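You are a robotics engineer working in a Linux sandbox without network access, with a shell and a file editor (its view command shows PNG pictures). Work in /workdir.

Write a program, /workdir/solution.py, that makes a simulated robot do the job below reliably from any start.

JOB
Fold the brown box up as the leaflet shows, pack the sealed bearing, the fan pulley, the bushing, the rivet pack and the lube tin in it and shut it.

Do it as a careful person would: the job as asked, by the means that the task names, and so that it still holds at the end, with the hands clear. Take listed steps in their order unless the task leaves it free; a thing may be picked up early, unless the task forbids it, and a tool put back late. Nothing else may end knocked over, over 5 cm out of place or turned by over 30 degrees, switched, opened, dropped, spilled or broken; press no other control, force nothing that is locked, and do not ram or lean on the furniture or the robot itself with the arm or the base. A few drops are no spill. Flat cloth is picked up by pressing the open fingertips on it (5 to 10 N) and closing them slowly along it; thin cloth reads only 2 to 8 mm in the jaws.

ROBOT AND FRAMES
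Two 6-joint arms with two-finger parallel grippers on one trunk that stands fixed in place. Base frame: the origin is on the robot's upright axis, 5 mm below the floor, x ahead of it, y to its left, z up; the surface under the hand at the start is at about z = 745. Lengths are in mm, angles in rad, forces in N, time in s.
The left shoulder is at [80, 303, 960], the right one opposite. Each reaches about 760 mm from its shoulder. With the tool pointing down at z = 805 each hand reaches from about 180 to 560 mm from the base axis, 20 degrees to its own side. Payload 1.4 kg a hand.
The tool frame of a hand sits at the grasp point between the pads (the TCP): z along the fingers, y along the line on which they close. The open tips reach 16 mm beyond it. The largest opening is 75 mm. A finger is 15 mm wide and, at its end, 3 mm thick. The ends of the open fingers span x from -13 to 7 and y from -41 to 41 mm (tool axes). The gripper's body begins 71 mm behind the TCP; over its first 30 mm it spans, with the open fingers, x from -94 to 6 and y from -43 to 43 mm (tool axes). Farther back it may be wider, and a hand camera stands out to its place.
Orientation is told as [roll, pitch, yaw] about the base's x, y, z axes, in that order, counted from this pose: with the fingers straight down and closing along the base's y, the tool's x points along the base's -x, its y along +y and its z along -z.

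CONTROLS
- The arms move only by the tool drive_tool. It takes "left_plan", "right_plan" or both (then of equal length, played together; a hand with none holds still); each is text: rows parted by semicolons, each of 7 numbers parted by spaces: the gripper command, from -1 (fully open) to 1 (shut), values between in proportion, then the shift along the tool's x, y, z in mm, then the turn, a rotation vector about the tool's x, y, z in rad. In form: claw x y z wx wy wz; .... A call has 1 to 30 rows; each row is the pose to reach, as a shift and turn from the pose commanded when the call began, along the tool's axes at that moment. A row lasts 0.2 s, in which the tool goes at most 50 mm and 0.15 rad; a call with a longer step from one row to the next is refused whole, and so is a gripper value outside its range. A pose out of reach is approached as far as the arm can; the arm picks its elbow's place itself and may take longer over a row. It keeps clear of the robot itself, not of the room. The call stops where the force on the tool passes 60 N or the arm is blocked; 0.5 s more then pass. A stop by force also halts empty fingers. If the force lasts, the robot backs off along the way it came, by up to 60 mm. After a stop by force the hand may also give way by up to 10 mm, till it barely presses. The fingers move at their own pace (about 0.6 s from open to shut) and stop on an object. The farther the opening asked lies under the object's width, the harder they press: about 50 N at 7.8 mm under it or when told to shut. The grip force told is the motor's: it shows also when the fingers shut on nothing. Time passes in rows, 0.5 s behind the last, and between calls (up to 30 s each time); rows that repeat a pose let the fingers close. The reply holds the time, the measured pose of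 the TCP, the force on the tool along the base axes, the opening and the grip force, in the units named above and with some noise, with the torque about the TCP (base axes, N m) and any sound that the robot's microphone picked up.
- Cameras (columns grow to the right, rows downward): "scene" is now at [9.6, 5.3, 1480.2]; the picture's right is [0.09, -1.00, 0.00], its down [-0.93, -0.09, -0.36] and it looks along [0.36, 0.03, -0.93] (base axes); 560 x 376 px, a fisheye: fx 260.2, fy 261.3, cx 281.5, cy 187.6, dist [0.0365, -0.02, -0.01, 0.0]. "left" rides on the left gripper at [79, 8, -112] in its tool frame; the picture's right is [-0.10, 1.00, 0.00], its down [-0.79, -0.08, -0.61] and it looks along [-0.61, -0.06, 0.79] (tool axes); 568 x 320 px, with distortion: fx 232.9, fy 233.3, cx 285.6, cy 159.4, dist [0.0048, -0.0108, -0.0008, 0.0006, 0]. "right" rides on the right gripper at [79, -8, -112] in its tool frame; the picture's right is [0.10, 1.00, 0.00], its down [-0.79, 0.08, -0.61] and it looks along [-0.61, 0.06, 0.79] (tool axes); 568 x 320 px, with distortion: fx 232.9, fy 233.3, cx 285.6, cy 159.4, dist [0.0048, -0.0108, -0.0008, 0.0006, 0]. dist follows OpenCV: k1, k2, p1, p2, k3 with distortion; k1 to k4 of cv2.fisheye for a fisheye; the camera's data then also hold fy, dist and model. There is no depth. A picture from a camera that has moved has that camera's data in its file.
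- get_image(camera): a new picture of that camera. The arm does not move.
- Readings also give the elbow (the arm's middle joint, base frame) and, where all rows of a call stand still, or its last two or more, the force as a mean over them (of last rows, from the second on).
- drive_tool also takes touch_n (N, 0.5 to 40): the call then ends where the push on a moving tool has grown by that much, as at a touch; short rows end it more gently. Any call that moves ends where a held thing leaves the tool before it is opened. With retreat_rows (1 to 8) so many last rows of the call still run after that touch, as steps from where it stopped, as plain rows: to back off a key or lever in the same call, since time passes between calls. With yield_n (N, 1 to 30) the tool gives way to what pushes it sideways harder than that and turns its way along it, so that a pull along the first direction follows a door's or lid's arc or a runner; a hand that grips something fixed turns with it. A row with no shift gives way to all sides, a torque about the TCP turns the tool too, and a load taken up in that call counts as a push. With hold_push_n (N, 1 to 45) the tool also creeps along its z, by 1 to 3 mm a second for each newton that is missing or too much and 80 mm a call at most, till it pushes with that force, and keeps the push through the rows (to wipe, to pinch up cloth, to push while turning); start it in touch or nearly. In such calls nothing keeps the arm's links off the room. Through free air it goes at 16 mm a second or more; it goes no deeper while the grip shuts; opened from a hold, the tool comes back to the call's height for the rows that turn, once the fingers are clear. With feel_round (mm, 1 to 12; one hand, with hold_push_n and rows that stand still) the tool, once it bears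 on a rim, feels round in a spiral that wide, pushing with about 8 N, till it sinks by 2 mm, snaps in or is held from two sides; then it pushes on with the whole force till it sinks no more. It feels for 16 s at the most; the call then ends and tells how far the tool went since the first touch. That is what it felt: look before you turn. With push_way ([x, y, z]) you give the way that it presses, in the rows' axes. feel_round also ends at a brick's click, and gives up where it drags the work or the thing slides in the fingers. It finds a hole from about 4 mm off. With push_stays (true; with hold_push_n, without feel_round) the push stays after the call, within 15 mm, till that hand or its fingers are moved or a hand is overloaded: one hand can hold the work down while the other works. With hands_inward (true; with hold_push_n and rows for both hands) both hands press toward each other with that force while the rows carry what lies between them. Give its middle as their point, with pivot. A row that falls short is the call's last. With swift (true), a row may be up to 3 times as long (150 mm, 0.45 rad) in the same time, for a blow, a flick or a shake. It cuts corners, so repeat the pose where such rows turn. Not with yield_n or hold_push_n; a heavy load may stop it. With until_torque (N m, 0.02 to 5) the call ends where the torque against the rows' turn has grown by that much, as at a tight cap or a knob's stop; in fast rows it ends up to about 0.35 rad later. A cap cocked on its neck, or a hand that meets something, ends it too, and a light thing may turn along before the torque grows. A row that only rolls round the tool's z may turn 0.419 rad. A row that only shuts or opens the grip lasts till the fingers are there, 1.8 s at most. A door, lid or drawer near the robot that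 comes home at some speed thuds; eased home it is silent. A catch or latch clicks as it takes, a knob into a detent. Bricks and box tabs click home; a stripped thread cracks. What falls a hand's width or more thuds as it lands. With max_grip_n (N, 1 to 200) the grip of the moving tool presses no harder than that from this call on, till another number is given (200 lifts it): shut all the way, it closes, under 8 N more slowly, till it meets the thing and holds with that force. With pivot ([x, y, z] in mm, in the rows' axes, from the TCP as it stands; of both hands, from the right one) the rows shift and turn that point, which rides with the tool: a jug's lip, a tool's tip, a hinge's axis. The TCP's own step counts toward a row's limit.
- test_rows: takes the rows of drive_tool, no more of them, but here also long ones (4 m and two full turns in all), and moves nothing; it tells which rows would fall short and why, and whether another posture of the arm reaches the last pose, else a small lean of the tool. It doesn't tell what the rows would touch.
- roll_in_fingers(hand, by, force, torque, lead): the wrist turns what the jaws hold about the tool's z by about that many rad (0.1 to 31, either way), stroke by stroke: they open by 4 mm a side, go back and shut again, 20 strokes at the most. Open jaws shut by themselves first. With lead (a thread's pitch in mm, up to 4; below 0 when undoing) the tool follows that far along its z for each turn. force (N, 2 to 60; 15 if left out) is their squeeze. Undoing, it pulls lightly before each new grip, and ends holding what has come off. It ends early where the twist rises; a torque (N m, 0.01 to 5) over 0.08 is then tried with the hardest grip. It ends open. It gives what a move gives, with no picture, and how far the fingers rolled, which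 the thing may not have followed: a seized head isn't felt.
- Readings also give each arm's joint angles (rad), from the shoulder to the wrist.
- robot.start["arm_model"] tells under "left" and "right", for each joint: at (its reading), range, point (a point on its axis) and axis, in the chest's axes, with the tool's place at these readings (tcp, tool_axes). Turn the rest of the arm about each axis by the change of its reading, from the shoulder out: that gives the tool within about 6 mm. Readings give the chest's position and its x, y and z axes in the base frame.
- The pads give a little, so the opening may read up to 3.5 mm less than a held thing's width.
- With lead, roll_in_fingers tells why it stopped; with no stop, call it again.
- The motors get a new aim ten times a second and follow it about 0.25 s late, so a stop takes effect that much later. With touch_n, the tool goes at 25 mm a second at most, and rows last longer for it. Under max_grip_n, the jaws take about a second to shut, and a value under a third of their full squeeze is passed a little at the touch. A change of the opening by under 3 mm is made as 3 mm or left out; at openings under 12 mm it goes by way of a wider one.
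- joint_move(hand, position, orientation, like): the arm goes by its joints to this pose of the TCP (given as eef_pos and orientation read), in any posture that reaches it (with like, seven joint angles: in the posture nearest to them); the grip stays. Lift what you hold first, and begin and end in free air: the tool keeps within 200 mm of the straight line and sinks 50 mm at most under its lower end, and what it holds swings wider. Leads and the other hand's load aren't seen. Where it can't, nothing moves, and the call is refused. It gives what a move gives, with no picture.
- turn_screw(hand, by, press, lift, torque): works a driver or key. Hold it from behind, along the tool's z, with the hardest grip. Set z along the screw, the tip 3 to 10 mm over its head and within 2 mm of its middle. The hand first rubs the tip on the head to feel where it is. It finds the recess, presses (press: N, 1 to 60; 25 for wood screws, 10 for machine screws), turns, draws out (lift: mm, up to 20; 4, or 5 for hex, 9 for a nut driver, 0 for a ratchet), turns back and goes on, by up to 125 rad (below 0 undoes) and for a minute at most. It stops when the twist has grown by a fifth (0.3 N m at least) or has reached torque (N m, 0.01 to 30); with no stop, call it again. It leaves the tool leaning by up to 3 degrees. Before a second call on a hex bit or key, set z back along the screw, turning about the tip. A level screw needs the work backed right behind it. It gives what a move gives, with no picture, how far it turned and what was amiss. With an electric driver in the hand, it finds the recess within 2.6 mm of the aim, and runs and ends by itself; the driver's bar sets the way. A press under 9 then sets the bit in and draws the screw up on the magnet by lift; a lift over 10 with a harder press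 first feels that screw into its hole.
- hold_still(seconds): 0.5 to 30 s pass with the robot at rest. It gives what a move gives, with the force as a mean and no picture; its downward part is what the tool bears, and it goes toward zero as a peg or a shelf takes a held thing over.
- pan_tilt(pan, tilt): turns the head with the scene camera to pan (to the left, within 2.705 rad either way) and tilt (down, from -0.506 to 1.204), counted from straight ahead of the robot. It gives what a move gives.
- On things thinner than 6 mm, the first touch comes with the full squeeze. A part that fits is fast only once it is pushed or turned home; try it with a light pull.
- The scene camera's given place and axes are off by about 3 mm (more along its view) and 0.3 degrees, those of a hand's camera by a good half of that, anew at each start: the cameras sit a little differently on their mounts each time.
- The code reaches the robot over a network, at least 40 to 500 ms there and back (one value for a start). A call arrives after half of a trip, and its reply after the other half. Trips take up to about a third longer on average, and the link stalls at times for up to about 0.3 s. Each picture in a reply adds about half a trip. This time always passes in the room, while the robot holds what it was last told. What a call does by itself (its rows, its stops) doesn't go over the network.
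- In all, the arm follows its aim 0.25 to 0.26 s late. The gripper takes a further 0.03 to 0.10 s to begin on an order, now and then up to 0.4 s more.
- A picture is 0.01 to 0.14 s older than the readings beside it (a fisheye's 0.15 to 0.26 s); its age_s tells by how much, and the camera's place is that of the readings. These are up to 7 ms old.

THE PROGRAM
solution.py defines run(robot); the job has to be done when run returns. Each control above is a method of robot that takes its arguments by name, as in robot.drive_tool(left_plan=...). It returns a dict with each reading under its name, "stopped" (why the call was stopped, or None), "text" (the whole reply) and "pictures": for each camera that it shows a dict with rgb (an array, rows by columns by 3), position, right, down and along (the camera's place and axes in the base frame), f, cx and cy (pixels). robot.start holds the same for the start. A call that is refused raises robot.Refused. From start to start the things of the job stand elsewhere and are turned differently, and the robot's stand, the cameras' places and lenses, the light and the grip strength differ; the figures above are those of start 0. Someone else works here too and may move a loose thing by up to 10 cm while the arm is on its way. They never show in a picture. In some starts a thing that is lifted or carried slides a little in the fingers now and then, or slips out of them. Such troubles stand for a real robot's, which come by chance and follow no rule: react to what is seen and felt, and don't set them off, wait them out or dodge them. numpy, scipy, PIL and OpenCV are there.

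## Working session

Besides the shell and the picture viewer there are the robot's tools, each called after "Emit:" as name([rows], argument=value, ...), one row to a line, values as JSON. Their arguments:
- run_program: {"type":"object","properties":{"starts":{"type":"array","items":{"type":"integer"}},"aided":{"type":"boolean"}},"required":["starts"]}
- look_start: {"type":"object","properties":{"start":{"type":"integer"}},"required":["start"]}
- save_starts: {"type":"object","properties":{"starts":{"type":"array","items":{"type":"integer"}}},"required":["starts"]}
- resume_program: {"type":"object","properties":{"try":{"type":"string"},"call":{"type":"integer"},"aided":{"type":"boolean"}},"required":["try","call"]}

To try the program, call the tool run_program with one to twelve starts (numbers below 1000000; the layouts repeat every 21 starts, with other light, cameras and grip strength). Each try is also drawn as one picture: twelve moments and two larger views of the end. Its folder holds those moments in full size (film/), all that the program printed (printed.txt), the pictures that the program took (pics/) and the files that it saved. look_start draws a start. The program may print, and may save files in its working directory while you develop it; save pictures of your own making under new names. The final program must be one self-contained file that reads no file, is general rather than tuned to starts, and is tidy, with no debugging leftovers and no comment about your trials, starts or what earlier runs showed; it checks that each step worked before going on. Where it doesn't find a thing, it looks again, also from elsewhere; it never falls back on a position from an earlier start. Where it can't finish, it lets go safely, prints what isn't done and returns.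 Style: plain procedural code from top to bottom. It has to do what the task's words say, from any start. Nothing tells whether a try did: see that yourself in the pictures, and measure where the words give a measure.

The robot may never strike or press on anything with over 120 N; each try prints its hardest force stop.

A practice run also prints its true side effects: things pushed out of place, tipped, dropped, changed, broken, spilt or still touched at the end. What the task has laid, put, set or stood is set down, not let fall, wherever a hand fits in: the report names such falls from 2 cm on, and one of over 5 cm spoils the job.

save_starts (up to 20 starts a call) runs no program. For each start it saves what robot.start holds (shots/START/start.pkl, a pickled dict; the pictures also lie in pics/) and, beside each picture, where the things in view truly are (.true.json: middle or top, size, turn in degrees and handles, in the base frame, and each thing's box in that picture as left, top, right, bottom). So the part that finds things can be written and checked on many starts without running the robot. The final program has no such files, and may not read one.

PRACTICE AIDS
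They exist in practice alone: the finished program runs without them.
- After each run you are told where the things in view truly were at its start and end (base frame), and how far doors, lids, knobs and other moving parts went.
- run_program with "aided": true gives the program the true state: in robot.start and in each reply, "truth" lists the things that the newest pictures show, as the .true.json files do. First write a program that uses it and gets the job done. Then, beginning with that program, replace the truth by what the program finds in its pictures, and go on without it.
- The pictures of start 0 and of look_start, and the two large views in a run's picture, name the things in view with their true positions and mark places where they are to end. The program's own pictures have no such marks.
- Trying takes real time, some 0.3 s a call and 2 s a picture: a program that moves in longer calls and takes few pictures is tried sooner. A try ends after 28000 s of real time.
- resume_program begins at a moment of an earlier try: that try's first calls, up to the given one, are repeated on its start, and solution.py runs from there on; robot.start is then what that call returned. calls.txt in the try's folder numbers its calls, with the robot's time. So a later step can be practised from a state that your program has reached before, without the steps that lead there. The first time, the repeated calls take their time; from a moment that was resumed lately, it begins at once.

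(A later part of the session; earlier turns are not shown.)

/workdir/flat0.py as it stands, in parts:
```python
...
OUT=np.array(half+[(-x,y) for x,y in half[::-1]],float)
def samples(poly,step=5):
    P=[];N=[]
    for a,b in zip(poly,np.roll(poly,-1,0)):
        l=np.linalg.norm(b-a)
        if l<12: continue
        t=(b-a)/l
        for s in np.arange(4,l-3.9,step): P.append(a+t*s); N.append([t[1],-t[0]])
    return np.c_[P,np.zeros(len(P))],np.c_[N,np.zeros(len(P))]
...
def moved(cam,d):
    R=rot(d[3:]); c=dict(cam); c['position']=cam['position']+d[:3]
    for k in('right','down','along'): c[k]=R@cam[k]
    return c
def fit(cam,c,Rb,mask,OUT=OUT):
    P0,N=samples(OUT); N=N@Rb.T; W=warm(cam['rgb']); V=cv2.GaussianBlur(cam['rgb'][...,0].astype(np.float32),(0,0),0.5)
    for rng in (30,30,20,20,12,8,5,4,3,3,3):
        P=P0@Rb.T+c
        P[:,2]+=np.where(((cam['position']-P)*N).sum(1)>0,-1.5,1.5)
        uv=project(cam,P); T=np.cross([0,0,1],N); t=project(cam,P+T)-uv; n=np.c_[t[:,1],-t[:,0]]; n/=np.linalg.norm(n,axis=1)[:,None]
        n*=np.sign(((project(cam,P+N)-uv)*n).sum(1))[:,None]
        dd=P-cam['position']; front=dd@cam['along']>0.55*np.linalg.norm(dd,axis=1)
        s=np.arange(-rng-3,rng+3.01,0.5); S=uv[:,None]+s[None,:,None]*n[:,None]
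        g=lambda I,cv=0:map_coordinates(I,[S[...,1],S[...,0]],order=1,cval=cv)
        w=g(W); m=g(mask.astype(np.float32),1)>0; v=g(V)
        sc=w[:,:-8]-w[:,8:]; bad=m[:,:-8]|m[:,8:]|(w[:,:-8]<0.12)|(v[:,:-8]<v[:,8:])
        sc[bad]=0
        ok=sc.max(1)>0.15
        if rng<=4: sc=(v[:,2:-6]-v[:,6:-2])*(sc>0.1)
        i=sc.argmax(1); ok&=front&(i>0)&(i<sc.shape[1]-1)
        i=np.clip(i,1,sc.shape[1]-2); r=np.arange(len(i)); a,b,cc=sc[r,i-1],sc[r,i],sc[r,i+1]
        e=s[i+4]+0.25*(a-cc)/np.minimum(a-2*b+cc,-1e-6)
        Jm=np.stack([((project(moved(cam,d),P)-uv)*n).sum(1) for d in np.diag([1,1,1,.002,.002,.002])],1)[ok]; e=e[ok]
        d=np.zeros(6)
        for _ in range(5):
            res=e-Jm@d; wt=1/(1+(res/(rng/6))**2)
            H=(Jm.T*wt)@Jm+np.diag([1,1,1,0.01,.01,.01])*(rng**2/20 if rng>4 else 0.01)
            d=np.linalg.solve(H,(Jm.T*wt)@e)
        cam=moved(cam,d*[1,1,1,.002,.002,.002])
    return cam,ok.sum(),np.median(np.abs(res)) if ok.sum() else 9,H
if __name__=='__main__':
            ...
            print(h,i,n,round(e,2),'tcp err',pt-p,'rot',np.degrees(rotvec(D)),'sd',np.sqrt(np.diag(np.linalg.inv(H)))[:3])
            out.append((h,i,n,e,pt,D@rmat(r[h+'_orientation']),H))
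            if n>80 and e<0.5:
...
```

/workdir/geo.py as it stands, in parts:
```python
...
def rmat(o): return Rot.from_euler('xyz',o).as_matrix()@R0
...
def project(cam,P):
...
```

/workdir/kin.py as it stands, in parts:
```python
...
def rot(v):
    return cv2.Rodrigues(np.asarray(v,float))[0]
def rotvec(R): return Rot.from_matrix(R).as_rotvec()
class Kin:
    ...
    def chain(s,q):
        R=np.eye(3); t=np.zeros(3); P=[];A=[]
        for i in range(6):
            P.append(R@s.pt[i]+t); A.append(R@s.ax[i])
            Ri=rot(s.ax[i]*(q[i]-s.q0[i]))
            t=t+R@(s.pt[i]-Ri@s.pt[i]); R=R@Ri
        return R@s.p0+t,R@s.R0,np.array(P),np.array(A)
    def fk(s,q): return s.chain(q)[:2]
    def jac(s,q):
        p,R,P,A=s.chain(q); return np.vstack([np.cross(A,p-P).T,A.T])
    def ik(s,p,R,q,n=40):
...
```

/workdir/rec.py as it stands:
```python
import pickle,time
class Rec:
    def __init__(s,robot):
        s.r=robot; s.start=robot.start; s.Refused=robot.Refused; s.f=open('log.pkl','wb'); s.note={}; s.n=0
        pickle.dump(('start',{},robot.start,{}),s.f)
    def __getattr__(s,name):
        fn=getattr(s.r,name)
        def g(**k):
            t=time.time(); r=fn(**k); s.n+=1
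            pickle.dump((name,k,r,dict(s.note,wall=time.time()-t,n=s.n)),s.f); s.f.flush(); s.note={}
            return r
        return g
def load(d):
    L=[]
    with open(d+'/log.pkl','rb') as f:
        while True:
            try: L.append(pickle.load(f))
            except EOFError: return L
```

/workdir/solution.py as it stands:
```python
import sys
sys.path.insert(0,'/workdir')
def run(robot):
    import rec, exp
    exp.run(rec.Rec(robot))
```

View /workdir/v/a.png

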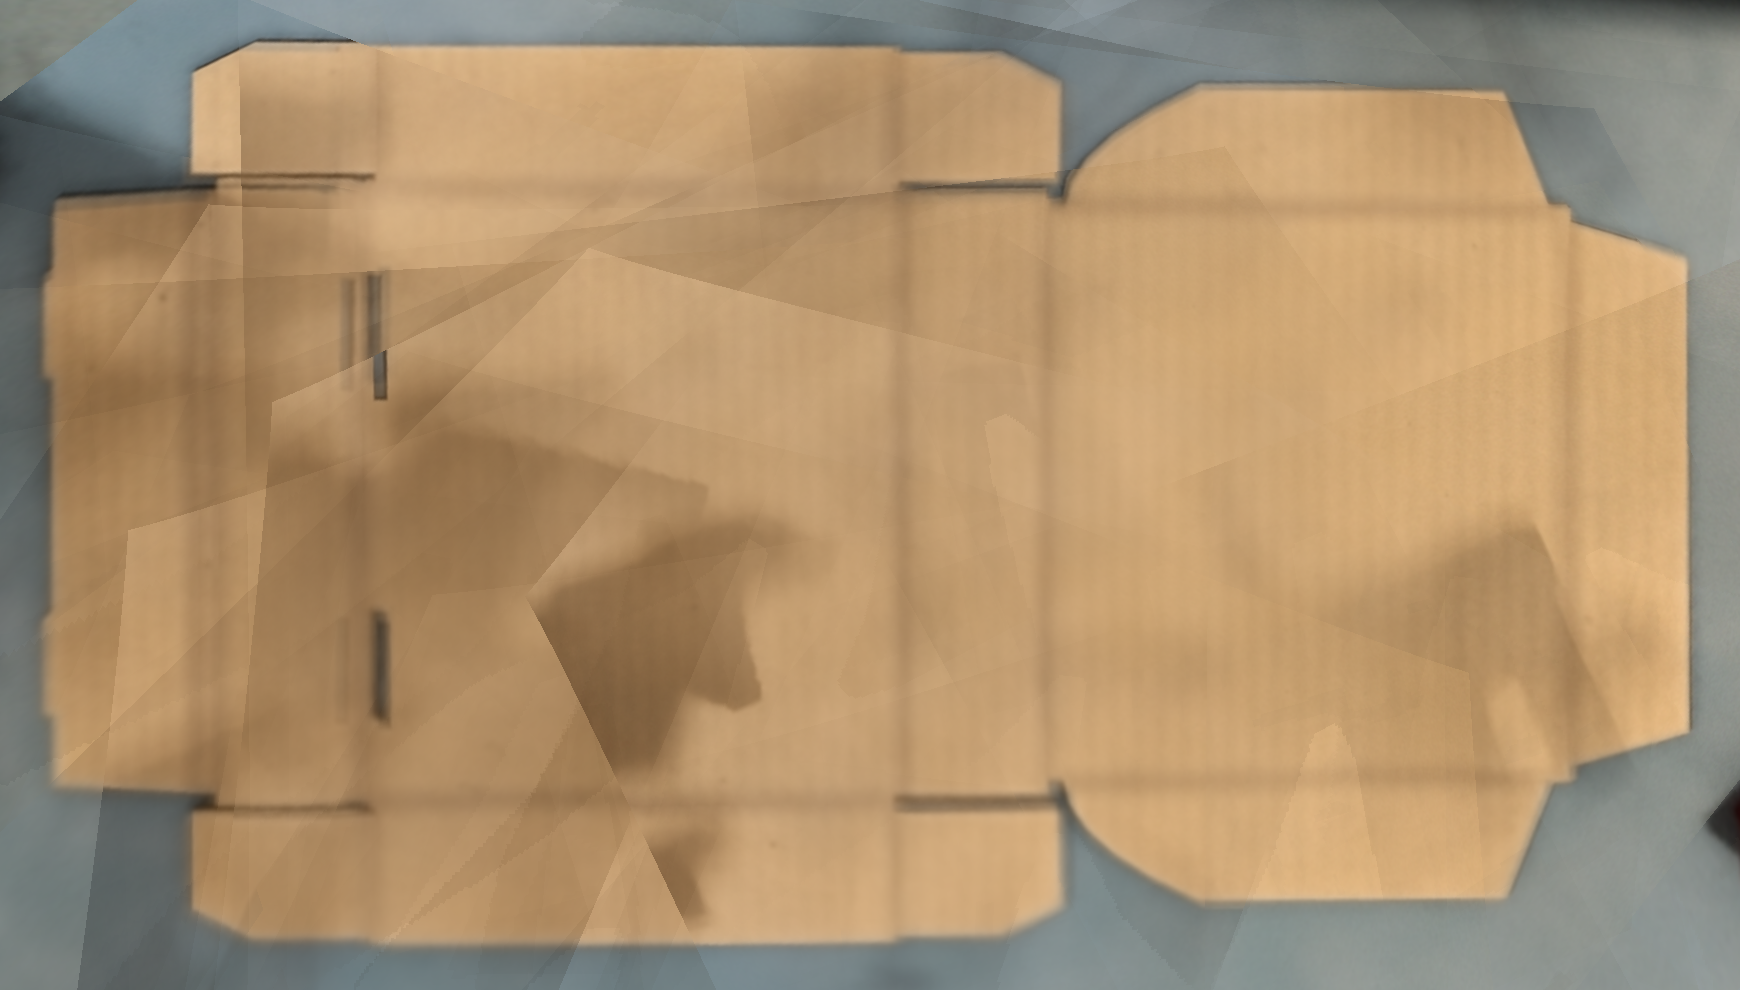

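```bash
cd /workdir; python3 - <<'E'
import re
s=open('flat0.py').read()
s=re.sub(r"half=\[.*\n","half=[(39,-192.7),(39.1,-195.4),(74,-195.4),(74.1,-192.7),(98,-192.7),(99.5,-146.4),(105.5,-146),(139,-146),(148.7,-127),(148.7,-88.3),(149.6,-88.2),(149.6,88.2),(147.3,88.3),(147.3,125),(138,144),(104.5,144),(96.5,145),(108,151),(121,163),(135,190),(135,292),(96.5,307),(96.5,312.6),(90.5,312.6),(79,352.5)]\n",s,1)
s=s.replace("return cam,ok.sum(),np.median(np.abs(res)) if ok.sum() else 9,H","cam['obs']=(P[ok],uv[ok]+n[ok]*e[:,None],n[ok],np.nonzero(ok)[0]); return cam,ok.sum(),np.median(np.abs(res)) if ok.sum() else 9,H")
s=s.replace("out.append((h,i,n,e,pt,D@rmat(r[h+'_orientation']),H))","out.append((h,i,n,e,pt,D@rmat(r[h+'_orientation']),H,cam['obs'],{k:v for k,v in cam0.items() if k!='rgb'},{k:v for k,v in r.items() if k!='pictures'},L[i-2][3]))")
open('flat0.py','w').write(s)
E
python3 flat0.py >/dev/null 2>&1
cat > cal0.py <<'E'
from flat0 import *
from scipy.optimize import least_squares
np.set_printoptions(suppress=True,precision=1,linewidth=200)
out=pickle.load(open('v/fit006.pkl','rb')); st=pickle.load(open('shots/18/start.pkl','rb'))
M=np.array([0.1,1.4,1.0,0.45,0.35,0.9])
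def grav(k,q):
    p,R,P,A=k.chain(q)
    C=np.array([P[1],(P[1]+P[2])/2,(P[2]+P[3])/2,P[4],P[5],P[5]+R[:,2]*45+R[:,0]*12])
    return np.array([A[j]@np.cross(C[j:]-P[j],np.outer(M[j:],[0,0,-9.81e-3])).sum(0) for j in range(6)])
for h in ('left','right'):
    k=Kin(st,h); D=[]
    for o in out:
        if o[0]!=h or o[2]<70 or o[3]>0.4: continue
        r=o[9]; p=np.array(r[h+'_eef_pos']); R=rmat(r[h+'_orientation']); q=k.ik(p,R,np.array(r[h+'_joint angles'])[J])[0]
        D.append((q,p,R,o[7],o[8],grav(k,q),np.sign(o[10]['q']-o[10]['qprev'])))
    qm=np.mean([d[0] for d in D],0); gm=np.mean([d[5] for d in D],0)
    def res(x,use,full=False):
        x=x.reshape(-1,6)*use[:,None]; E=[]
        for q,p,R,(P,uv,n,idx),cam,g,sg in D:
            p1,R1=k.fk(q+1e-3*(x[0]+x[2]*g+x[3]*sg+x[4]*np.tanh(g/0.05)+x[5]*(q-qm)))
            Rm=R1@rot(x[1,3:]*1e-3)@R.T; c=dict(cam); Rb=rot(x[6,3:]*1e-3)
            c['position']=Rb@(p1+R1@(R.T@(cam['position']-p)+x[1,:3])-[380,-100,742])+[380,-100,742]+x[6,:3]
            for a in('right','down','along'): c[a]=Rb@Rm@cam[a]
            E.append(((project(c,P)-uv)*n).sum(1))
        if full: return E
        return np.r_[np.concatenate(E),(x*np.array([.02,.5,.02,.02,.02,.02,.3])[:,None]).ravel()]
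    for name,use in (('off',[1,1,0,0,0,0,0]),('off+base',[1,1,0,0,0,0,1]),('off+grav',[1,1,1,0,0,0,1]),('+dir',[1,1,1,1,0,0,1]),('+gsign',[1,1,1,0,1,0,1]),('+scale',[1,1,1,0,0,1,1]),('all',[1]*7)):
        use=np.array(use); s=least_squares(res,np.zeros(42),args=(use,),loss='soft_l1',f_scale=0.5,max_nfev=25,diff_step=None)
        print(h,len(D),name,round(s.cost),np.round(np.percentile(np.abs(s.fun),[50,80,95]),2).tolist())
        if name in('all','off+grav'): print(s.x.reshape(-1,6)[use>0])
E
time python3 cal0.py
```

```text
left 32 off 3498 [1.63, 3.3, 5.99]
left 32 off+base 1397 [0.8, 1.57, 2.86]
left 32 off+grav 967 [0.56, 1.2, 2.21]
[[  3.6 -19.1   7.9  50.9  11.1 -20. ]
 [ -1.5  -1.4   0.6   2.3   0.    0.1]
 [ -0.    1.2   0.4  10.9  17.4  94.3]
 [ 15.1  -1.3  -0.2  -8.9 -12.9  -0.4]]
left 32 +dir 695 [0.4, 0.98, 1.75]
left 32 +gsign 921 [0.55, 1.2, 2.09]
left 32 +scale 939 [0.53, 1.19, 2.18]
left 32 all 632 [0.41, 0.89, 1.62]
[[  2.1  -6.5   4.1  47.    9.2 -22. ]
 [ -1.5  -1.5  -0.1   1.3  -0.1   0.1]
 [ -0.    0.9   0.8   0.9  11.3 -17.7]
 [ -2.   -2.1  -0.2  -0.9  -1.2  -2. ]
 [  0.   -6.5   4.1   2.4  -0.6   2.3]
 [  0.4  -5.   -8.1 -12.   -3.6  -0.1]
 [ 14.6  -1.3   0.8  -7.3 -12.7  -0.4]]
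right 34 off 3720 [1.85, 3.66, 5.79]
right 34 off+base 1193 [0.63, 1.43, 2.63]
right 34 off+grav 1105 [0.61, 1.35, 2.4]
[[ 18.5   1.6  31.6  16.3  41.4 -46.5]
 [  0.9  -1.8   2.3  -0.   -1.5   0. ]
 [ -0.    0.5  -0.2   6.7  11.1  48.6]
 [ 16.2   6.2   8.   -7.  -24.7  -0.1]]
right 34 +dir 673 [0.47, 0.92, 1.56]
right 34 +gsign 1064 [0.6, 1.33, 2.33]
right 34 +scale 1076 [0.59, 1.32, 2.36]
right 34 all 618 [0.44, 0.86, 1.56]
[[ 18.2  -3.9   6.7  26.2  42.3 -49.1]
 [ -0.2  -1.9   0.8   1.2  -2.1   0.8]
 [  0.    0.7   1.7   6.2  -5.7  -4.6]
 [ -3.1  -2.5  -0.6  -1.7  -2.   -0.1]
 [ -0.   -3.9   6.7   1.4   2.    1.2]
 [ -1.3   4.6   0.8   6.2  -2.7   1.4]
 [ 14.9   5.5   1.7  -8.3 -16.8  -0.1]]<stdin>:3: DeprecationWarning: 'count' is passed as positional argument

real	1m8.275s
user	1m36.115s
sys	0m0.233s
```

```bash
cd /workdir; cat > cal1.py <<'E'
from flat0 import *
import sys
np.set_printoptions(suppress=True,precision=1,linewidth=200)
out=pickle.load(open('v/fit006.pkl','rb')); st=pickle.load(open('shots/18/start.pkl','rb'))
M=np.array([0.1,1.4,1.0,0.45,0.35,0.9])
def skew(v): return np.array([[0,-v[2],v[1]],[v[2],0,-v[0]],[-v[1],v[0],0]])
seg=[]
for j,(a,b) in enumerate(zip(OUT,np.roll(OUT,-1,0))):
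    l=np.linalg.norm(b-a)
    if l>=12: seg+=[min(j,len(OUT)-2-j) if j<len(OUT)-1 else len(half)]*len(np.arange(4,l-3.9,5))
seg=np.array(seg); NS=len(half)+1; _,NN=samples(OUT); NN=NN@rot([0,0,np.radians(5)]).T
def feats(k,q,sg,cp):
    p,R,P,A=k.chain(q); F={}
    C=np.array([P[1],(P[1]+P[2])/2,(P[2]+P[3])/2,P[4],P[5],P[5]+R[:,2]*45+R[:,0]*12])
    Mo=np.array([np.cross(C[j:]-P[j],np.outer(M[j:],[0,0,-9.81e-3])).sum(0) for j in range(6)]); g=(Mo*A).sum(1)
    tw=lambda a,pt:np.r_[np.cross(a,cp-pt),a]*1e-3
    Jq=np.array([tw(A[j],P[j]) for j in range(6)]).T
    tr=lambda a:np.r_[a,0,0,0]
    F['off']=(Jq,40); F['grav']=(Jq*g,[.01,3,3,10,10,10]); F['dir']=(Jq*sg,5); F['gs']=(Jq*np.tanh(g/.05),5); F['scale']=(Jq*(q-k.q0),10)
    F['sin']=(np.hstack([Jq*np.sin(q),Jq*np.cos(q)]),10)
    F['cam']=(np.array([tr(a) for a in R.T]+[tw(a,cp) for a in R.T]).T,[2,2,2,3,3,3])
    F['tool']=(np.array([tr(a) for a in R.T]+[tw(a,p) for a in R.T]).T,[10,10,10,40,40,40])
    F['baset']=(np.array([tr(a) for a in np.eye(3)]).T,10)
    F['baser']=(np.array([tw(a,P[0]) for a in np.eye(3)[:2]]).T,15)
    F['rotw']=(np.array([tw(a,p) for a in np.eye(3)]).T,40)
    u=lambda v:v/np.linalg.norm(v)
    F['len']=(np.array([tr(u(P[j+1]-P[j])) for j in (1,2,3)]).T,5)
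    F['twist']=(np.array([tw(a,P[j]) for j in(0,1,2,3) for a in (u(np.cross(A[1],P[j+1]-P[j])),u(np.cross(A[1],np.cross(A[1],P[j+1]-P[j]))))]+[tw(u(np.cross(A[4],A[5])),P[5])]).T,10)
    F['bend']=(np.array([tw(Mo[j]-g[j]*A[j],P[j]) for j in range(6)]).T,[3,3,3,10,10,10])
    return F
def data(h):
    k=Kin(st,h); D=[]
    for o in out:
        if o[0]!=h or o[2]<70 or o[3]>0.4: continue
        r=o[9]; p=np.array(r[h+'_eef_pos']); R=rmat(r[h+'_orientation']); q=k.ik(p,R,np.array(r[h+'_joint angles'])[J])[0]
        cam0=o[8]; Rm=o[5]@R.T; d=np.r_[o[4]+Rm@(cam0['position']-p)-cam0['position'],rotvec(Rm)]; cam=moved(cam0,d)
        P,uv,n,idx=o[7]; u0=project(cam,P); sc=np.array([1,1,1,.002,.002,.002])*.1
        Jm=np.stack([((project(moved(cam,e),P)-u0)*n).sum(1) for e in np.diag(sc)],1)/sc
        Js=np.zeros((len(P),NS)); Js[np.arange(len(P)),seg[idx]]=((project(cam,P+NN[idx])-u0)*n).sum(1)
        D.append((k,q,np.sign(o[10]['q']-o[10]['qprev']),cam0,p,R,cam,Rm,Jm,Js,((uv-u0)*n).sum(1)))
    return D
def solve(D,use,show=False):
    off=np.zeros(6)
    for it in range(3):
        A=[];b=[]
        for k,q,sg,cam0,p,R,cam,Rm,Jm,Js,e in D:
            p1,R1=k.fk(q+off*1e-3); cp=p1+R1@R.T@(cam0['position']-p); F=feats(k,q+off*1e-3,sg,cp)
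            d=np.r_[cam['position']-cp,rotvec(Rm@R@R1.T)]+F['off'][0]@off
            A.append(np.hstack([Jm@np.hstack([F[u][0] for u in use]),Js])); b.append(e+Jm@d)
        sd=np.concatenate([np.ones(F[u][0].shape[1])*F[u][1] for u in use]+[np.ones(NS)*.3])
        ln=np.cumsum([len(x) for x in b])[:-1]; A=np.vstack(A); b=np.concatenate(b); w=np.ones(len(b))
        for _ in range(12):
            x=np.linalg.solve((A.T*w)@A+np.diag(4/sd**2),(A.T*w)@b); r=b-A@x; w=1/(1+(r/.6)**2)
        off=x[:6]
    print(use,round(np.log1p((r/.6)**2).sum()),np.round(np.percentile(np.abs(r),[50,80,95]),2).tolist())
    if show:
        i=0
        for u in use: n=F[u][0].shape[1]; print('   ',u,x[i:i+n]); i+=n
        print('   shape',x[i:]); print('   views',np.array([np.median(np.abs(v)) for v in np.split(r,ln)]))
if __name__=='__main__':
  for h in('left','right'):
    D=data(h); base=['off','cam','dir']
    solve(D,base)
    for u in('grav','tool','baset','baser','rotw','len','twist','bend','sin'): solve(D,base+[u])
    solve(D,base+['grav','baset','baser'],1)
    solve(D,base+['grav','gs','tool','baset','baser','rotw','len','twist','bend','scale'],1)
E
time python3 cal1.py
```

```text
['off', 'cam', 'dir'] 6686 [0.98, 2.78, 5.48]
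['off', 'cam', 'dir', 'grav'] 4715 [0.58, 1.86, 4.06]
['off', 'cam', 'dir', 'tool'] 6649 [0.96, 2.81, 5.48]
['off', 'cam', 'dir', 'baset'] 3634 [0.52, 1.29, 2.29]
['off', 'cam', 'dir', 'baser'] 6051 [0.96, 2.21, 4.73]
['off', 'cam', 'dir', 'rotw'] 5892 [0.9, 2.15, 4.3]
['off', 'cam', 'dir', 'len'] 5494 [0.81, 2.11, 4.27]
['off', 'cam', 'dir', 'twist'] 5868 [0.75, 2.44, 4.98]
['off', 'cam', 'dir', 'bend'] 5167 [0.68, 1.98, 4.24]
['off', 'cam', 'dir', 'sin'] 4143 [0.52, 1.55, 3.35]
['off', 'cam', 'dir', 'grav', 'baset', 'baser'] 1963 [0.3, 0.72, 1.4]
    off [  1.7 -17.    5.3  49.3   9.2 -21.8]
    cam [-1.4 -1.4 -0.8  1.4  0.8  0.5]
    dir [-2.  -2.4 -0.6 -0.9 -1.7 -2.1]
    grav [ 0.   1.4  0.3  8.9 11.1  0. ]
    baset [11.8 -0.4 -6.7]
    baser [ -4.3 -11.6]
   shape [ 0.  -0.   0.  -0.1 -0.4  0.   0.3 -0.1 -0.3  0.  -0.3  0.  -0.1 -0.1 -0.1  0.  -0.   0.1  0.2  1.  -0.1  0.   0.   0.6  0.2 -0.1]
   views [1.  1.2 0.6 0.3 0.1 0.3 0.6 0.4 0.2 0.3 0.2 0.1 0.8 0.2 0.3 0.4 0.4 0.2 0.5 0.4 0.2 0.3 0.7 0.3 0.3 0.2 0.2 0.3 0.3 0.2 0.4 0.2]
['off', 'cam', 'dir', 'grav', 'gs', 'tool', 'baset', 'baser', 'rotw', 'len', 'twist', 'bend', 'scale'] 1666 [0.26, 0.63, 1.18]
    off [  4.7  -1.8   8.9  38.7  10.1 -10.4]
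    cam [-0.  -0.  -0.1  0.   0.   0.1]
    dir [-2.4 -2.1 -0.5 -1.1 -1.8 -2.5]
    grav [ 0.  -0.1 -0.5  7.2 -0.1 -0.2]
    gs [ 0.  -0.   0.1  2.  -0.2  0.2]
    tool [-1.2 -0.9 -1.3  2.6 -0.2 11. ]
    baset [13.7 -1.8 -4.8]
    baser [-2.6 -8.2]
    rotw [ 1.3 -4.3 -1. ]
    len [-1.7 -2.4 -1.1]
    twist [-1.9  1.3 -2.1 -0.6 -1.1  1.7 -2.4 -1.1 -2. ]
    bend [ 0.4  1.4  0.3  4.7 -5.6  1.5]
    scale [ 4.   1.6 -0.8 -1.9 -1.9 -0. ]
   shape [ 0.  -0.   0.  -0.  -0.5  0.   0.3 -0.1 -0.4  0.  -0.3  0.  -0.2 -0.2  0.1  0.  -0.1  0.   0.2  0.9 -0.2  0.   0.   0.5  0.2 -0.1]
   views [0.5 1.3 0.3 0.4 0.2 0.3 0.5 0.4 0.2 0.2 0.3 0.1 0.4 0.2 0.3 0.5 0.1 0.2 0.5 0.3 0.2 0.3 0.6 0.2 0.4 0.2 0.2 0.2 0.3 0.3 0.3 0.1]
['off', 'cam', 'dir'] 7351 [1.33, 2.94, 5.01]
['off', 'cam', 'dir', 'grav'] 5583 [0.81, 2.18, 4.18]
['off', 'cam', 'dir', 'tool'] 7312 [1.3, 2.94, 5.04]
['off', 'cam', 'dir', 'baset'] 3818 [0.56, 1.23, 2.87]
['off', 'cam', 'dir', 'baser'] 5924 [0.95, 2.28, 4.11]
['off', 'cam', 'dir', 'rotw'] 6536 [1.09, 2.54, 4.21]
['off', 'cam', 'dir', 'len'] 6342 [0.9, 2.77, 4.67]
['off', 'cam', 'dir', 'twist'] 6712 [1.07, 2.82, 4.52]
['off', 'cam', 'dir', 'bend'] 6261 [0.97, 2.45, 4.5]
['off', 'cam', 'dir', 'sin'] 4608 [0.7, 1.54, 3.18]
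['off', 'cam', 'dir', 'grav', 'baset', 'baser'] 1725 [0.3, 0.63, 1.23]
    off [ 19.8  -3.8   6.8  28.9  42.7 -48.4]
    cam [-0.3 -2.1  1.4  0.8 -1.1  0.3]
    dir [-3.1 -2.1 -0.4 -1.8 -2.1 -0.3]
    grav [0.  1.  2.2 3.8 5.8 2.6]
    baset [11.3  5.  -2. ]
    baser [ -4.  -20.5]
   shape [ 0.  -0.   0.  -0.1 -0.3  0.   0.2 -0.  -0.2  0.  -0.2  0.  -0.  -0.1  0.3  0.  -0.1  0.   0.4  1.2 -0.3  0.   0.   0.5 -0.2 -0.2]
   views [0.3 0.2 0.2 0.2 0.7 0.2 0.3 0.3 0.5 0.6 0.3 0.3 0.7 0.4 0.6 0.2 0.2 0.5 0.1 0.3 0.4 0.2 0.4 0.2 0.3 0.3 0.2 0.4 0.3 0.1 0.4 0.4 0.4 0.3]
['off', 'cam', 'dir', 'grav', 'gs', 'tool', 'baset', 'baser', 'rotw', 'len', 'twist', 'bend', 'scale'] 1472 [0.27, 0.53, 1.08]
    off [ 14.8  -0.   12.9  29.8  40.4 -25.8]
    cam [-0.  -0.1  0.1  0.  -0.  -0.1]
    dir [-2.9 -2.5 -0.5 -1.6 -2.  -0.7]
    grav [0.  1.1 1.6 4.2 1.4 0.2]
    gs [ 0.  -0.   0.2  1.4  0.6  0.5]
    tool [ -0.4  -3.2   1.4   0.2  -1.3 -23.6]
    baset [11.1  5.3 -0.5]
    baser [ -5.3 -16.8]
    rotw [ 0.3 -3.6  0.5]
    len [1.  0.7 0.8]
    twist [-2.1 -0.  -2.3 -0.6 -3.9 -1.9  1.7 -0.3  0.8]
    bend [-0.7 -0.5  0.9  2.6  1.1  2.5]
    scale [-2.6  1.7 -2.7  1.9  0.2  1. ]
   shape [ 0.  -0.   0.  -0.1 -0.2  0.   0.2 -0.  -0.3  0.  -0.2  0.  -0.  -0.1  0.4  0.  -0.1  0.   0.4  1.2 -0.3  0.   0.   0.5 -0.3 -0.2]
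   views [0.3 0.2 0.2 0.3 0.3 0.2 0.3 0.3 0.3 0.6 0.2 0.2 0.3 0.5 0.4 0.3 0.2 0.1 0.3 0.2 0.4 0.2 0.2 0.2 0.2 0.3 0.2 0.3 0.3 0.2 0.3 0.4 0.3 0.3]
real	0m5.067s
user	0m9.758s
sys	0m0.095s
```

```bash
cd /workdir
python3 - <<'E'
from kin import *
import rec,pickle
np.set_printoptions(suppress=True,precision=2,linewidth=200)
L=rec.load('runs/006_start18')
M=np.array([0.1,1.4,1.0,0.45,0.35,0.9])
def grav(k,q):
    p,R,P,A=k.chain(q)
    C=np.array([P[1],(P[1]+P[2])/2,(P[2]+P[3])/2,P[4],P[5],P[5]+R[:,2]*45+R[:,0]*12])
    return np.array([A[j]@np.cross(C[j:]-P[j],np.outer(M[j:],[0,0,-9.81e-3])).sum(0) for j in range(6)])
for h in('left','right'):
    k=Kin(L[0][2],h); D=[]
    for i,(n,kw,r,note) in enumerate(L[:-1]):
        if n=='drive_tool' and note['h']==h and L[i+1][0]=='hold_still':
            q=np.array(r[h+'_joint angles'])[J]; q2=np.array(L[i+1][2][h+'_joint angles'])[J]
            D.append(((note['q']-q)*1e3,note['q']-note['qprev'],grav(k,q),(q2-q)*1e3,k.jac(q).T@np.r_[np.array(L[i+1][2][h+'_contact_force'])*1e-3,L[i+1][2][h+'_wrist_torque']]))
    D=np.array(D)
    for j in range(6):
        m=np.abs(D[:,1,j])>0.08; e,d,g,cr,tq=D[m,:,j].T; s=np.sign(d)
        A=np.c_[np.ones(len(s)),s,g,s*np.abs(g)]; x=np.linalg.lstsq(A,e,rcond=1e-6)[0]; x2=np.linalg.lstsq(A[:,:2],e,rcond=None)[0]
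        print(h,j,x2,'sd %.1f'%np.std(e-A[:,:2]@x2),x,'sd %.1f'%np.std(e-A@x),'g %.1f..%.1f'%(g.min(),g.max()),'creep %.1f'%np.mean(cr*s),'torque/err',np.polyfit(e*1e-3,tq,1))
E
```

```text
left 0 [112.03   0.96] sd 72.2 [112.03   0.96   0.     0.  ] sd 72.2 g 0.0..0.0 creep 0.4 torque/err [-1.45  0.11]
left 1 [108.18  27.83] sd 69.0 [80.2  31.25  3.05 -0.82] sd 68.8 g 4.8..13.8 creep 0.6 torque/err [ 1.75 -0.02]
left 2 [-176.83   27.55] sd 114.6 [-294.34  165.58   21.72  -25.72] sd 112.7 g 3.8..6.2 creep 1.0 torque/err [-1.27 -0.21]
left 3 [121.3   36.59] sd 90.2 [110.93  34.41  30.53  16.01] sd 88.9 g -0.9..1.6 creep 5.1 torque/err [-0.53  0.03]
left 4 [69.58 24.73] sd 54.3 [ 67.92  40.43  36.2  -36.43] sd 52.5 g -0.5..0.6 creep 6.6 torque/err [-0.23  0.06]
left 5 [-72.59  14.66] sd 59.7 [ -77.33   19.2  -442.19 -335.25] sd 57.3 g -0.1..0.1 creep 9.6 torque/err [-0.67 -0.07]
right 0 [-1.3   6.65] sd 2.2 [-1.3   6.65  0.    0.  ] sd 2.2 g 0.0..0.0 creep 0.3 torque/err [-8.52 -0.09]
right 1 [ 1.22 29.26] sd 5.6 [-4.36  3.72  0.1   2.56] sd 3.1 g 3.0..13.2 creep 0.9 torque/err [13.74  0.18]
right 2 [-6.62 20.75] sd 5.2 [-7.56 19.22  0.18  0.28] sd 5.2 g 3.7..6.5 creep 1.7 torque/err [-54.79  -0.17]
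right 3 [ 0.46 30.57] sd 5.9 [ 1.91 29.15 -2.28  1.14] sd 5.8 g -0.8..1.4 creep 9.3 torque/err [22.82  0.15]
right 4 [-0.93 26.75] sd 4.0 [-0.55 23.33 -5.84 12.88] sd 2.9 g -0.5..0.5 creep 5.4 torque/err [-2.94  0.  ]
right 5 [ 0.04 20.09] sd 5.3 [ -0.26  22.3  -31.4  -88.74] sd 5.1 g -0.1..0.1 creep 8.5 torque/err [-0.89 -0.01]
```

```bash
cd /workdir; python3 - <<'E'
from kin import *
import rec,pickle
np.set_printoptions(suppress=True,precision=0,linewidth=200)
L=rec.load('runs/006_start18')
base=set(L[6][2].keys())
for i,(n,kw,r,note) in enumerate(L[:-1]):
    if n=='drive_tool':
        h=note['h']; q=np.array(r[h+'_joint angles'])[J]
        if 98<i<135 or 208<i<222 : print(i,(note['q']-note['qprev'])*1e3,(note['q']-q)*1e3,(note['q']-np.array(L[i+1][2].get(h+'_joint angles'))[J])*1e3, len(kw[h+'_plan'].split(';')),r['time'])
        for k in set(r)-base: print('   ',i,k,r[k])
E
```

```text
99 [ 0.  0.  0.  0.  0. 25.] [ 5. 14. -2. 18. 16. 20.] [ 3. 13. -2. 18. 16. -7.] 1 96.9
100 [ 0.  0.  0.  0.  0. 25.] [ 3. 13. -2. 18. 16. 18.] [ 3. 13. -2. 18. 16. -6.] 1 97.8
101 [ 0.  0.  0.  0.  0. 25.] [ 3. 13. -2. 18. 16. 19.] [ -135.     6.  -325.   507.  -656. -1257.] 1 98.7
102 [ 143.   11.  332. -535.  685. 1279.] [  8.  17.   7. -28.  29.  22.] [  6.  17.   7. -19.  18.  10.] 22 103.8
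105 [  -3.  513. -792.  327. -505. -589.] [  6.  41. -44.  35. -24. -20.] [  6.  39. -38.  28. -19. -11.] 14 108.8
108 [ -112.  -595.   723.  -102.    18. -1202.] [-10. -22.   7. -23.  -4. -28.] [-10. -22.   7. -21.  -4. -14.] 21 115.1
111 [ -30.  564. -647.  124. -550. 1593.] [ -7.  38. -43.  29. -26.  26.] [ -7.  38. -39.  28. -23.  14.] 27 122.7
114 [  508.  -492.   832.   -41.  1017. -1381.] [  5. -21.   3. -20.  33. -25.] [  5. -20.   3. -16.  25. -15.] 24 129.6
117 [-123.  119. -198. -717. -394. 1391.] [-10.  35. -31. -27. -24.  21.] [-10.  33. -31. -22. -19.  10.] 24 136.6
120 [ -194.   670. -1142.  1007.  -587.  -755.] [ -9.  56. -70.  55. -28. -24.] [ -7.  56. -70.  45. -21. -13.] 20 142.8
123 [ -204.  -544.  1001.    92.   152. -1677.] [ -9. -31.   6.  27.  19. -29.] [ -7. -31.   6.  27.  19. -13.] 28 150.6
126 [-140.  -44.   33. -186. -181. 1105.] [ -9. -26.   4. -21. -22.  24.] [  139.    19.   -36.   171.   160. -1076.] 19 156.5
127 [-140.  -44.   33. -186. -181. 1105.] [ -1. -26.  -3. -15. -21.  29.] [ -1. -26.  -3. -13. -18.  19.] 19 161.0
130 [ 190. -704.  619. -323.  665. -128.] [  8.  -9.   8. -25.  26. -10.] [  8.  -9.   8. -22.  21. -10.] 12 165.8
133 [  739.   499.  -207.    90.   493. -1593.] [  89.   83.  -53.   33.   77. -195.] [  89.   80.  -51.   30.   79. -195.] 27 173.1
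    133 left hand out of reach, approached as far as the arm can row 25 (row 25: the arm would meet the robot's body; short by 7.0 mm and 0.105 rad)
211 [-190. -282.  184.  465. -315. 1276.] [ 142.  110. -221.  248.   57. -129.] [ 144.  112. -223.  248.   61. -139.] 22 326.1
214 [ 152.  308. -870.  968.  353. -498.] [ 209.  233. -316.  201.  152.  -61.] [2115.  -23. -222.  122.   56.  270.] 17 331.7
215 [-1752.   -19.   -52.    71.     0.  -152.] [ 363.  -42. -274.  193.   56.  118.] [ 365.  -42. -274.  191.   54.  118.] 30 338.4
216 [1752.   27.  161. -187.   -0.  152.] [  3.  18.  17. -24.  21.   9.] [ -6.  16.  17. -22.  19.   5.] 30 345.1
    216 right joints allow a turn about the tool's z of [2.094, -2.094]
217 [12.  0.  0.  0.  0.  0.] [  6.  16.  17. -22.  19.   5.] [ -6.  14.  17. -22.  19.   3.] 1 345.9
    217 right joints allow a turn about the tool's z of [2.094, -2.094]
218 [12.  0.  0.  0.  0.  0.] [  6.  14.  17. -22.  19.   3.] [ -6.  14.  10. -15.  19.   3.] 1 346.9
    218 right joints allow a turn about the tool's z of [2.094, -2.094]
219 [12.  0.  0.  0.  0.  0.] [  6.  14.  10. -15.  19.   3.] [ -5.  14.  10. -15.  19.   3.] 1 347.8
    219 right joints allow a turn about the tool's z of [2.094, -2.094]
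220 [12.  0.  0.  0.  0.  0.] [  7.  14.  10. -15.  19.   3.] [ 11.  14.   6. -10.  19.   3.] 1 348.7
    220 right joints allow a turn about the tool's z of [2.094, -2.094]
221 [-12.   0.   0.   0.   0.   0.] [ -1.  14.   6. -10.  19.   3.] [  2.  14.   5. -10.  19.   3.] 1 349.6
    221 right joints allow a turn about the tool's z of [2.094, -2.094]
    222 right joints allow a turn about the tool's z of [2.094, -2.094]
    223 right joints allow a turn about the tool's z of [2.094, -2.094]
    224 right joints allow a turn about the tool's z of [2.094, -2.094]
    225 right joints allow a turn about the tool's z of [2.094, -2.094]
    226 right joints allow a turn about the tool's z of [2.094, -2.094]
    227 right joints allow a turn about the tool's z of [2.094, -2.094]
    228 right joints allow a turn about the tool's z of [2.094, -2.094]
    229 right joints allow a turn about the tool's z of [2.094, -2.094]
    230 right joints allow a turn about the tool's z of [2.094, -2.094]
    231 right joints allow a turn about the tool's z of [2.094, -2.094]
    232 right joints allow a turn about the tool's z of [2.094, -2.094]
    233 right joints allow a turn about the tool's z of [1.222, -2.967]
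    236 right joints allow a turn about the tool's z of [2.269, -1.92]
    237 right joints allow a turn about the tool's z of [3.142, -0.873]
    240 right joints allow a turn about the tool's z of [3.665, -0.524]
    243 right joints allow a turn about the tool's z of [2.618, -1.571]
    246 right joints allow a turn about the tool's z of [1.222, -2.967]
    249 right joints allow a turn about the tool's z of [2.094, -2.094]
    252 right joints allow a turn about the tool's z of [1.047, -3.142]
    255 right joints allow a turn about the tool's z of [2.094, -1.92]
    256 right joints allow a turn about the tool's z of [3.316, -0.873]
    259 right joints allow a turn about the tool's z of [1.92, -2.269]
    260 right joints allow a turn about the tool's z of [0.524, -3.665]
    263 right joints allow a turn about the tool's z of [1.571, -2.618]
    266 right joints allow a turn about the tool's z of [2.269, -1.92]
    269 right joints allow a turn about the tool's z of [2.967, -1.222]
    272 right joints allow a turn about the tool's z of [3.665, -0.524]
    275 right joints allow a turn about the tool's z of [3.142, -1.222]
    278 right joints allow a turn about the tool's z of [2.967, -1.222]
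    281 right joints allow a turn about the tool's z of [2.443, -1.571]
    284 right joints allow a turn about the tool's z of [2.967, -1.222]
    287 right joints allow a turn about the tool's z of [1.571, -2.793]
    290 right joints allow a turn about the tool's z of [0.524, -1.222]
    293 right joints allow a turn about the tool's z of [2.094, -2.094]
    294 right joints allow a turn about the tool's z of [1.222, -2.269]
    297 right joints allow a turn about the tool's z of [1.396, -2.793]
    300 right joints allow a turn about the tool's z of [2.618, -1.571]
    303 right joints allow a turn about the tool's z of [1.92, -2.269]
    306 right joints allow a turn about the tool's z of [1.571, -2.618]
    309 right joints allow a turn about the tool's z of [2.269, -1.92]
    312 right joints allow a turn about the tool's z of [0.698, -2.269]
    315 right joints allow a turn about the tool's z of [1.571, -2.793]
    318 right joints allow a turn about the tool's z of [2.094, -2.094]
    321 right joints allow a turn about the tool's z of [2.618, -1.571]
    324 right joints allow a turn about the tool's z of [2.443, -1.745]
    327 right joints allow a turn about the tool's z of [1.92, -2.269]
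    330 right joints allow a turn about the tool's z of [2.094, -1.92]
    333 right joints allow a turn about the tool's z of [2.094, -2.094]
    336 right joints allow a turn about the tool's z of [1.047, -3.142]
    339 right joints allow a turn about the tool's z of [1.222, -2.967]
    342 right joints allow a turn about the tool's z of [2.269, -1.92]
    343 right joints allow a turn about the tool's z of [3.491, -0.698]
    346 right joints allow a turn about the tool's z of [2.094, -2.094]
```

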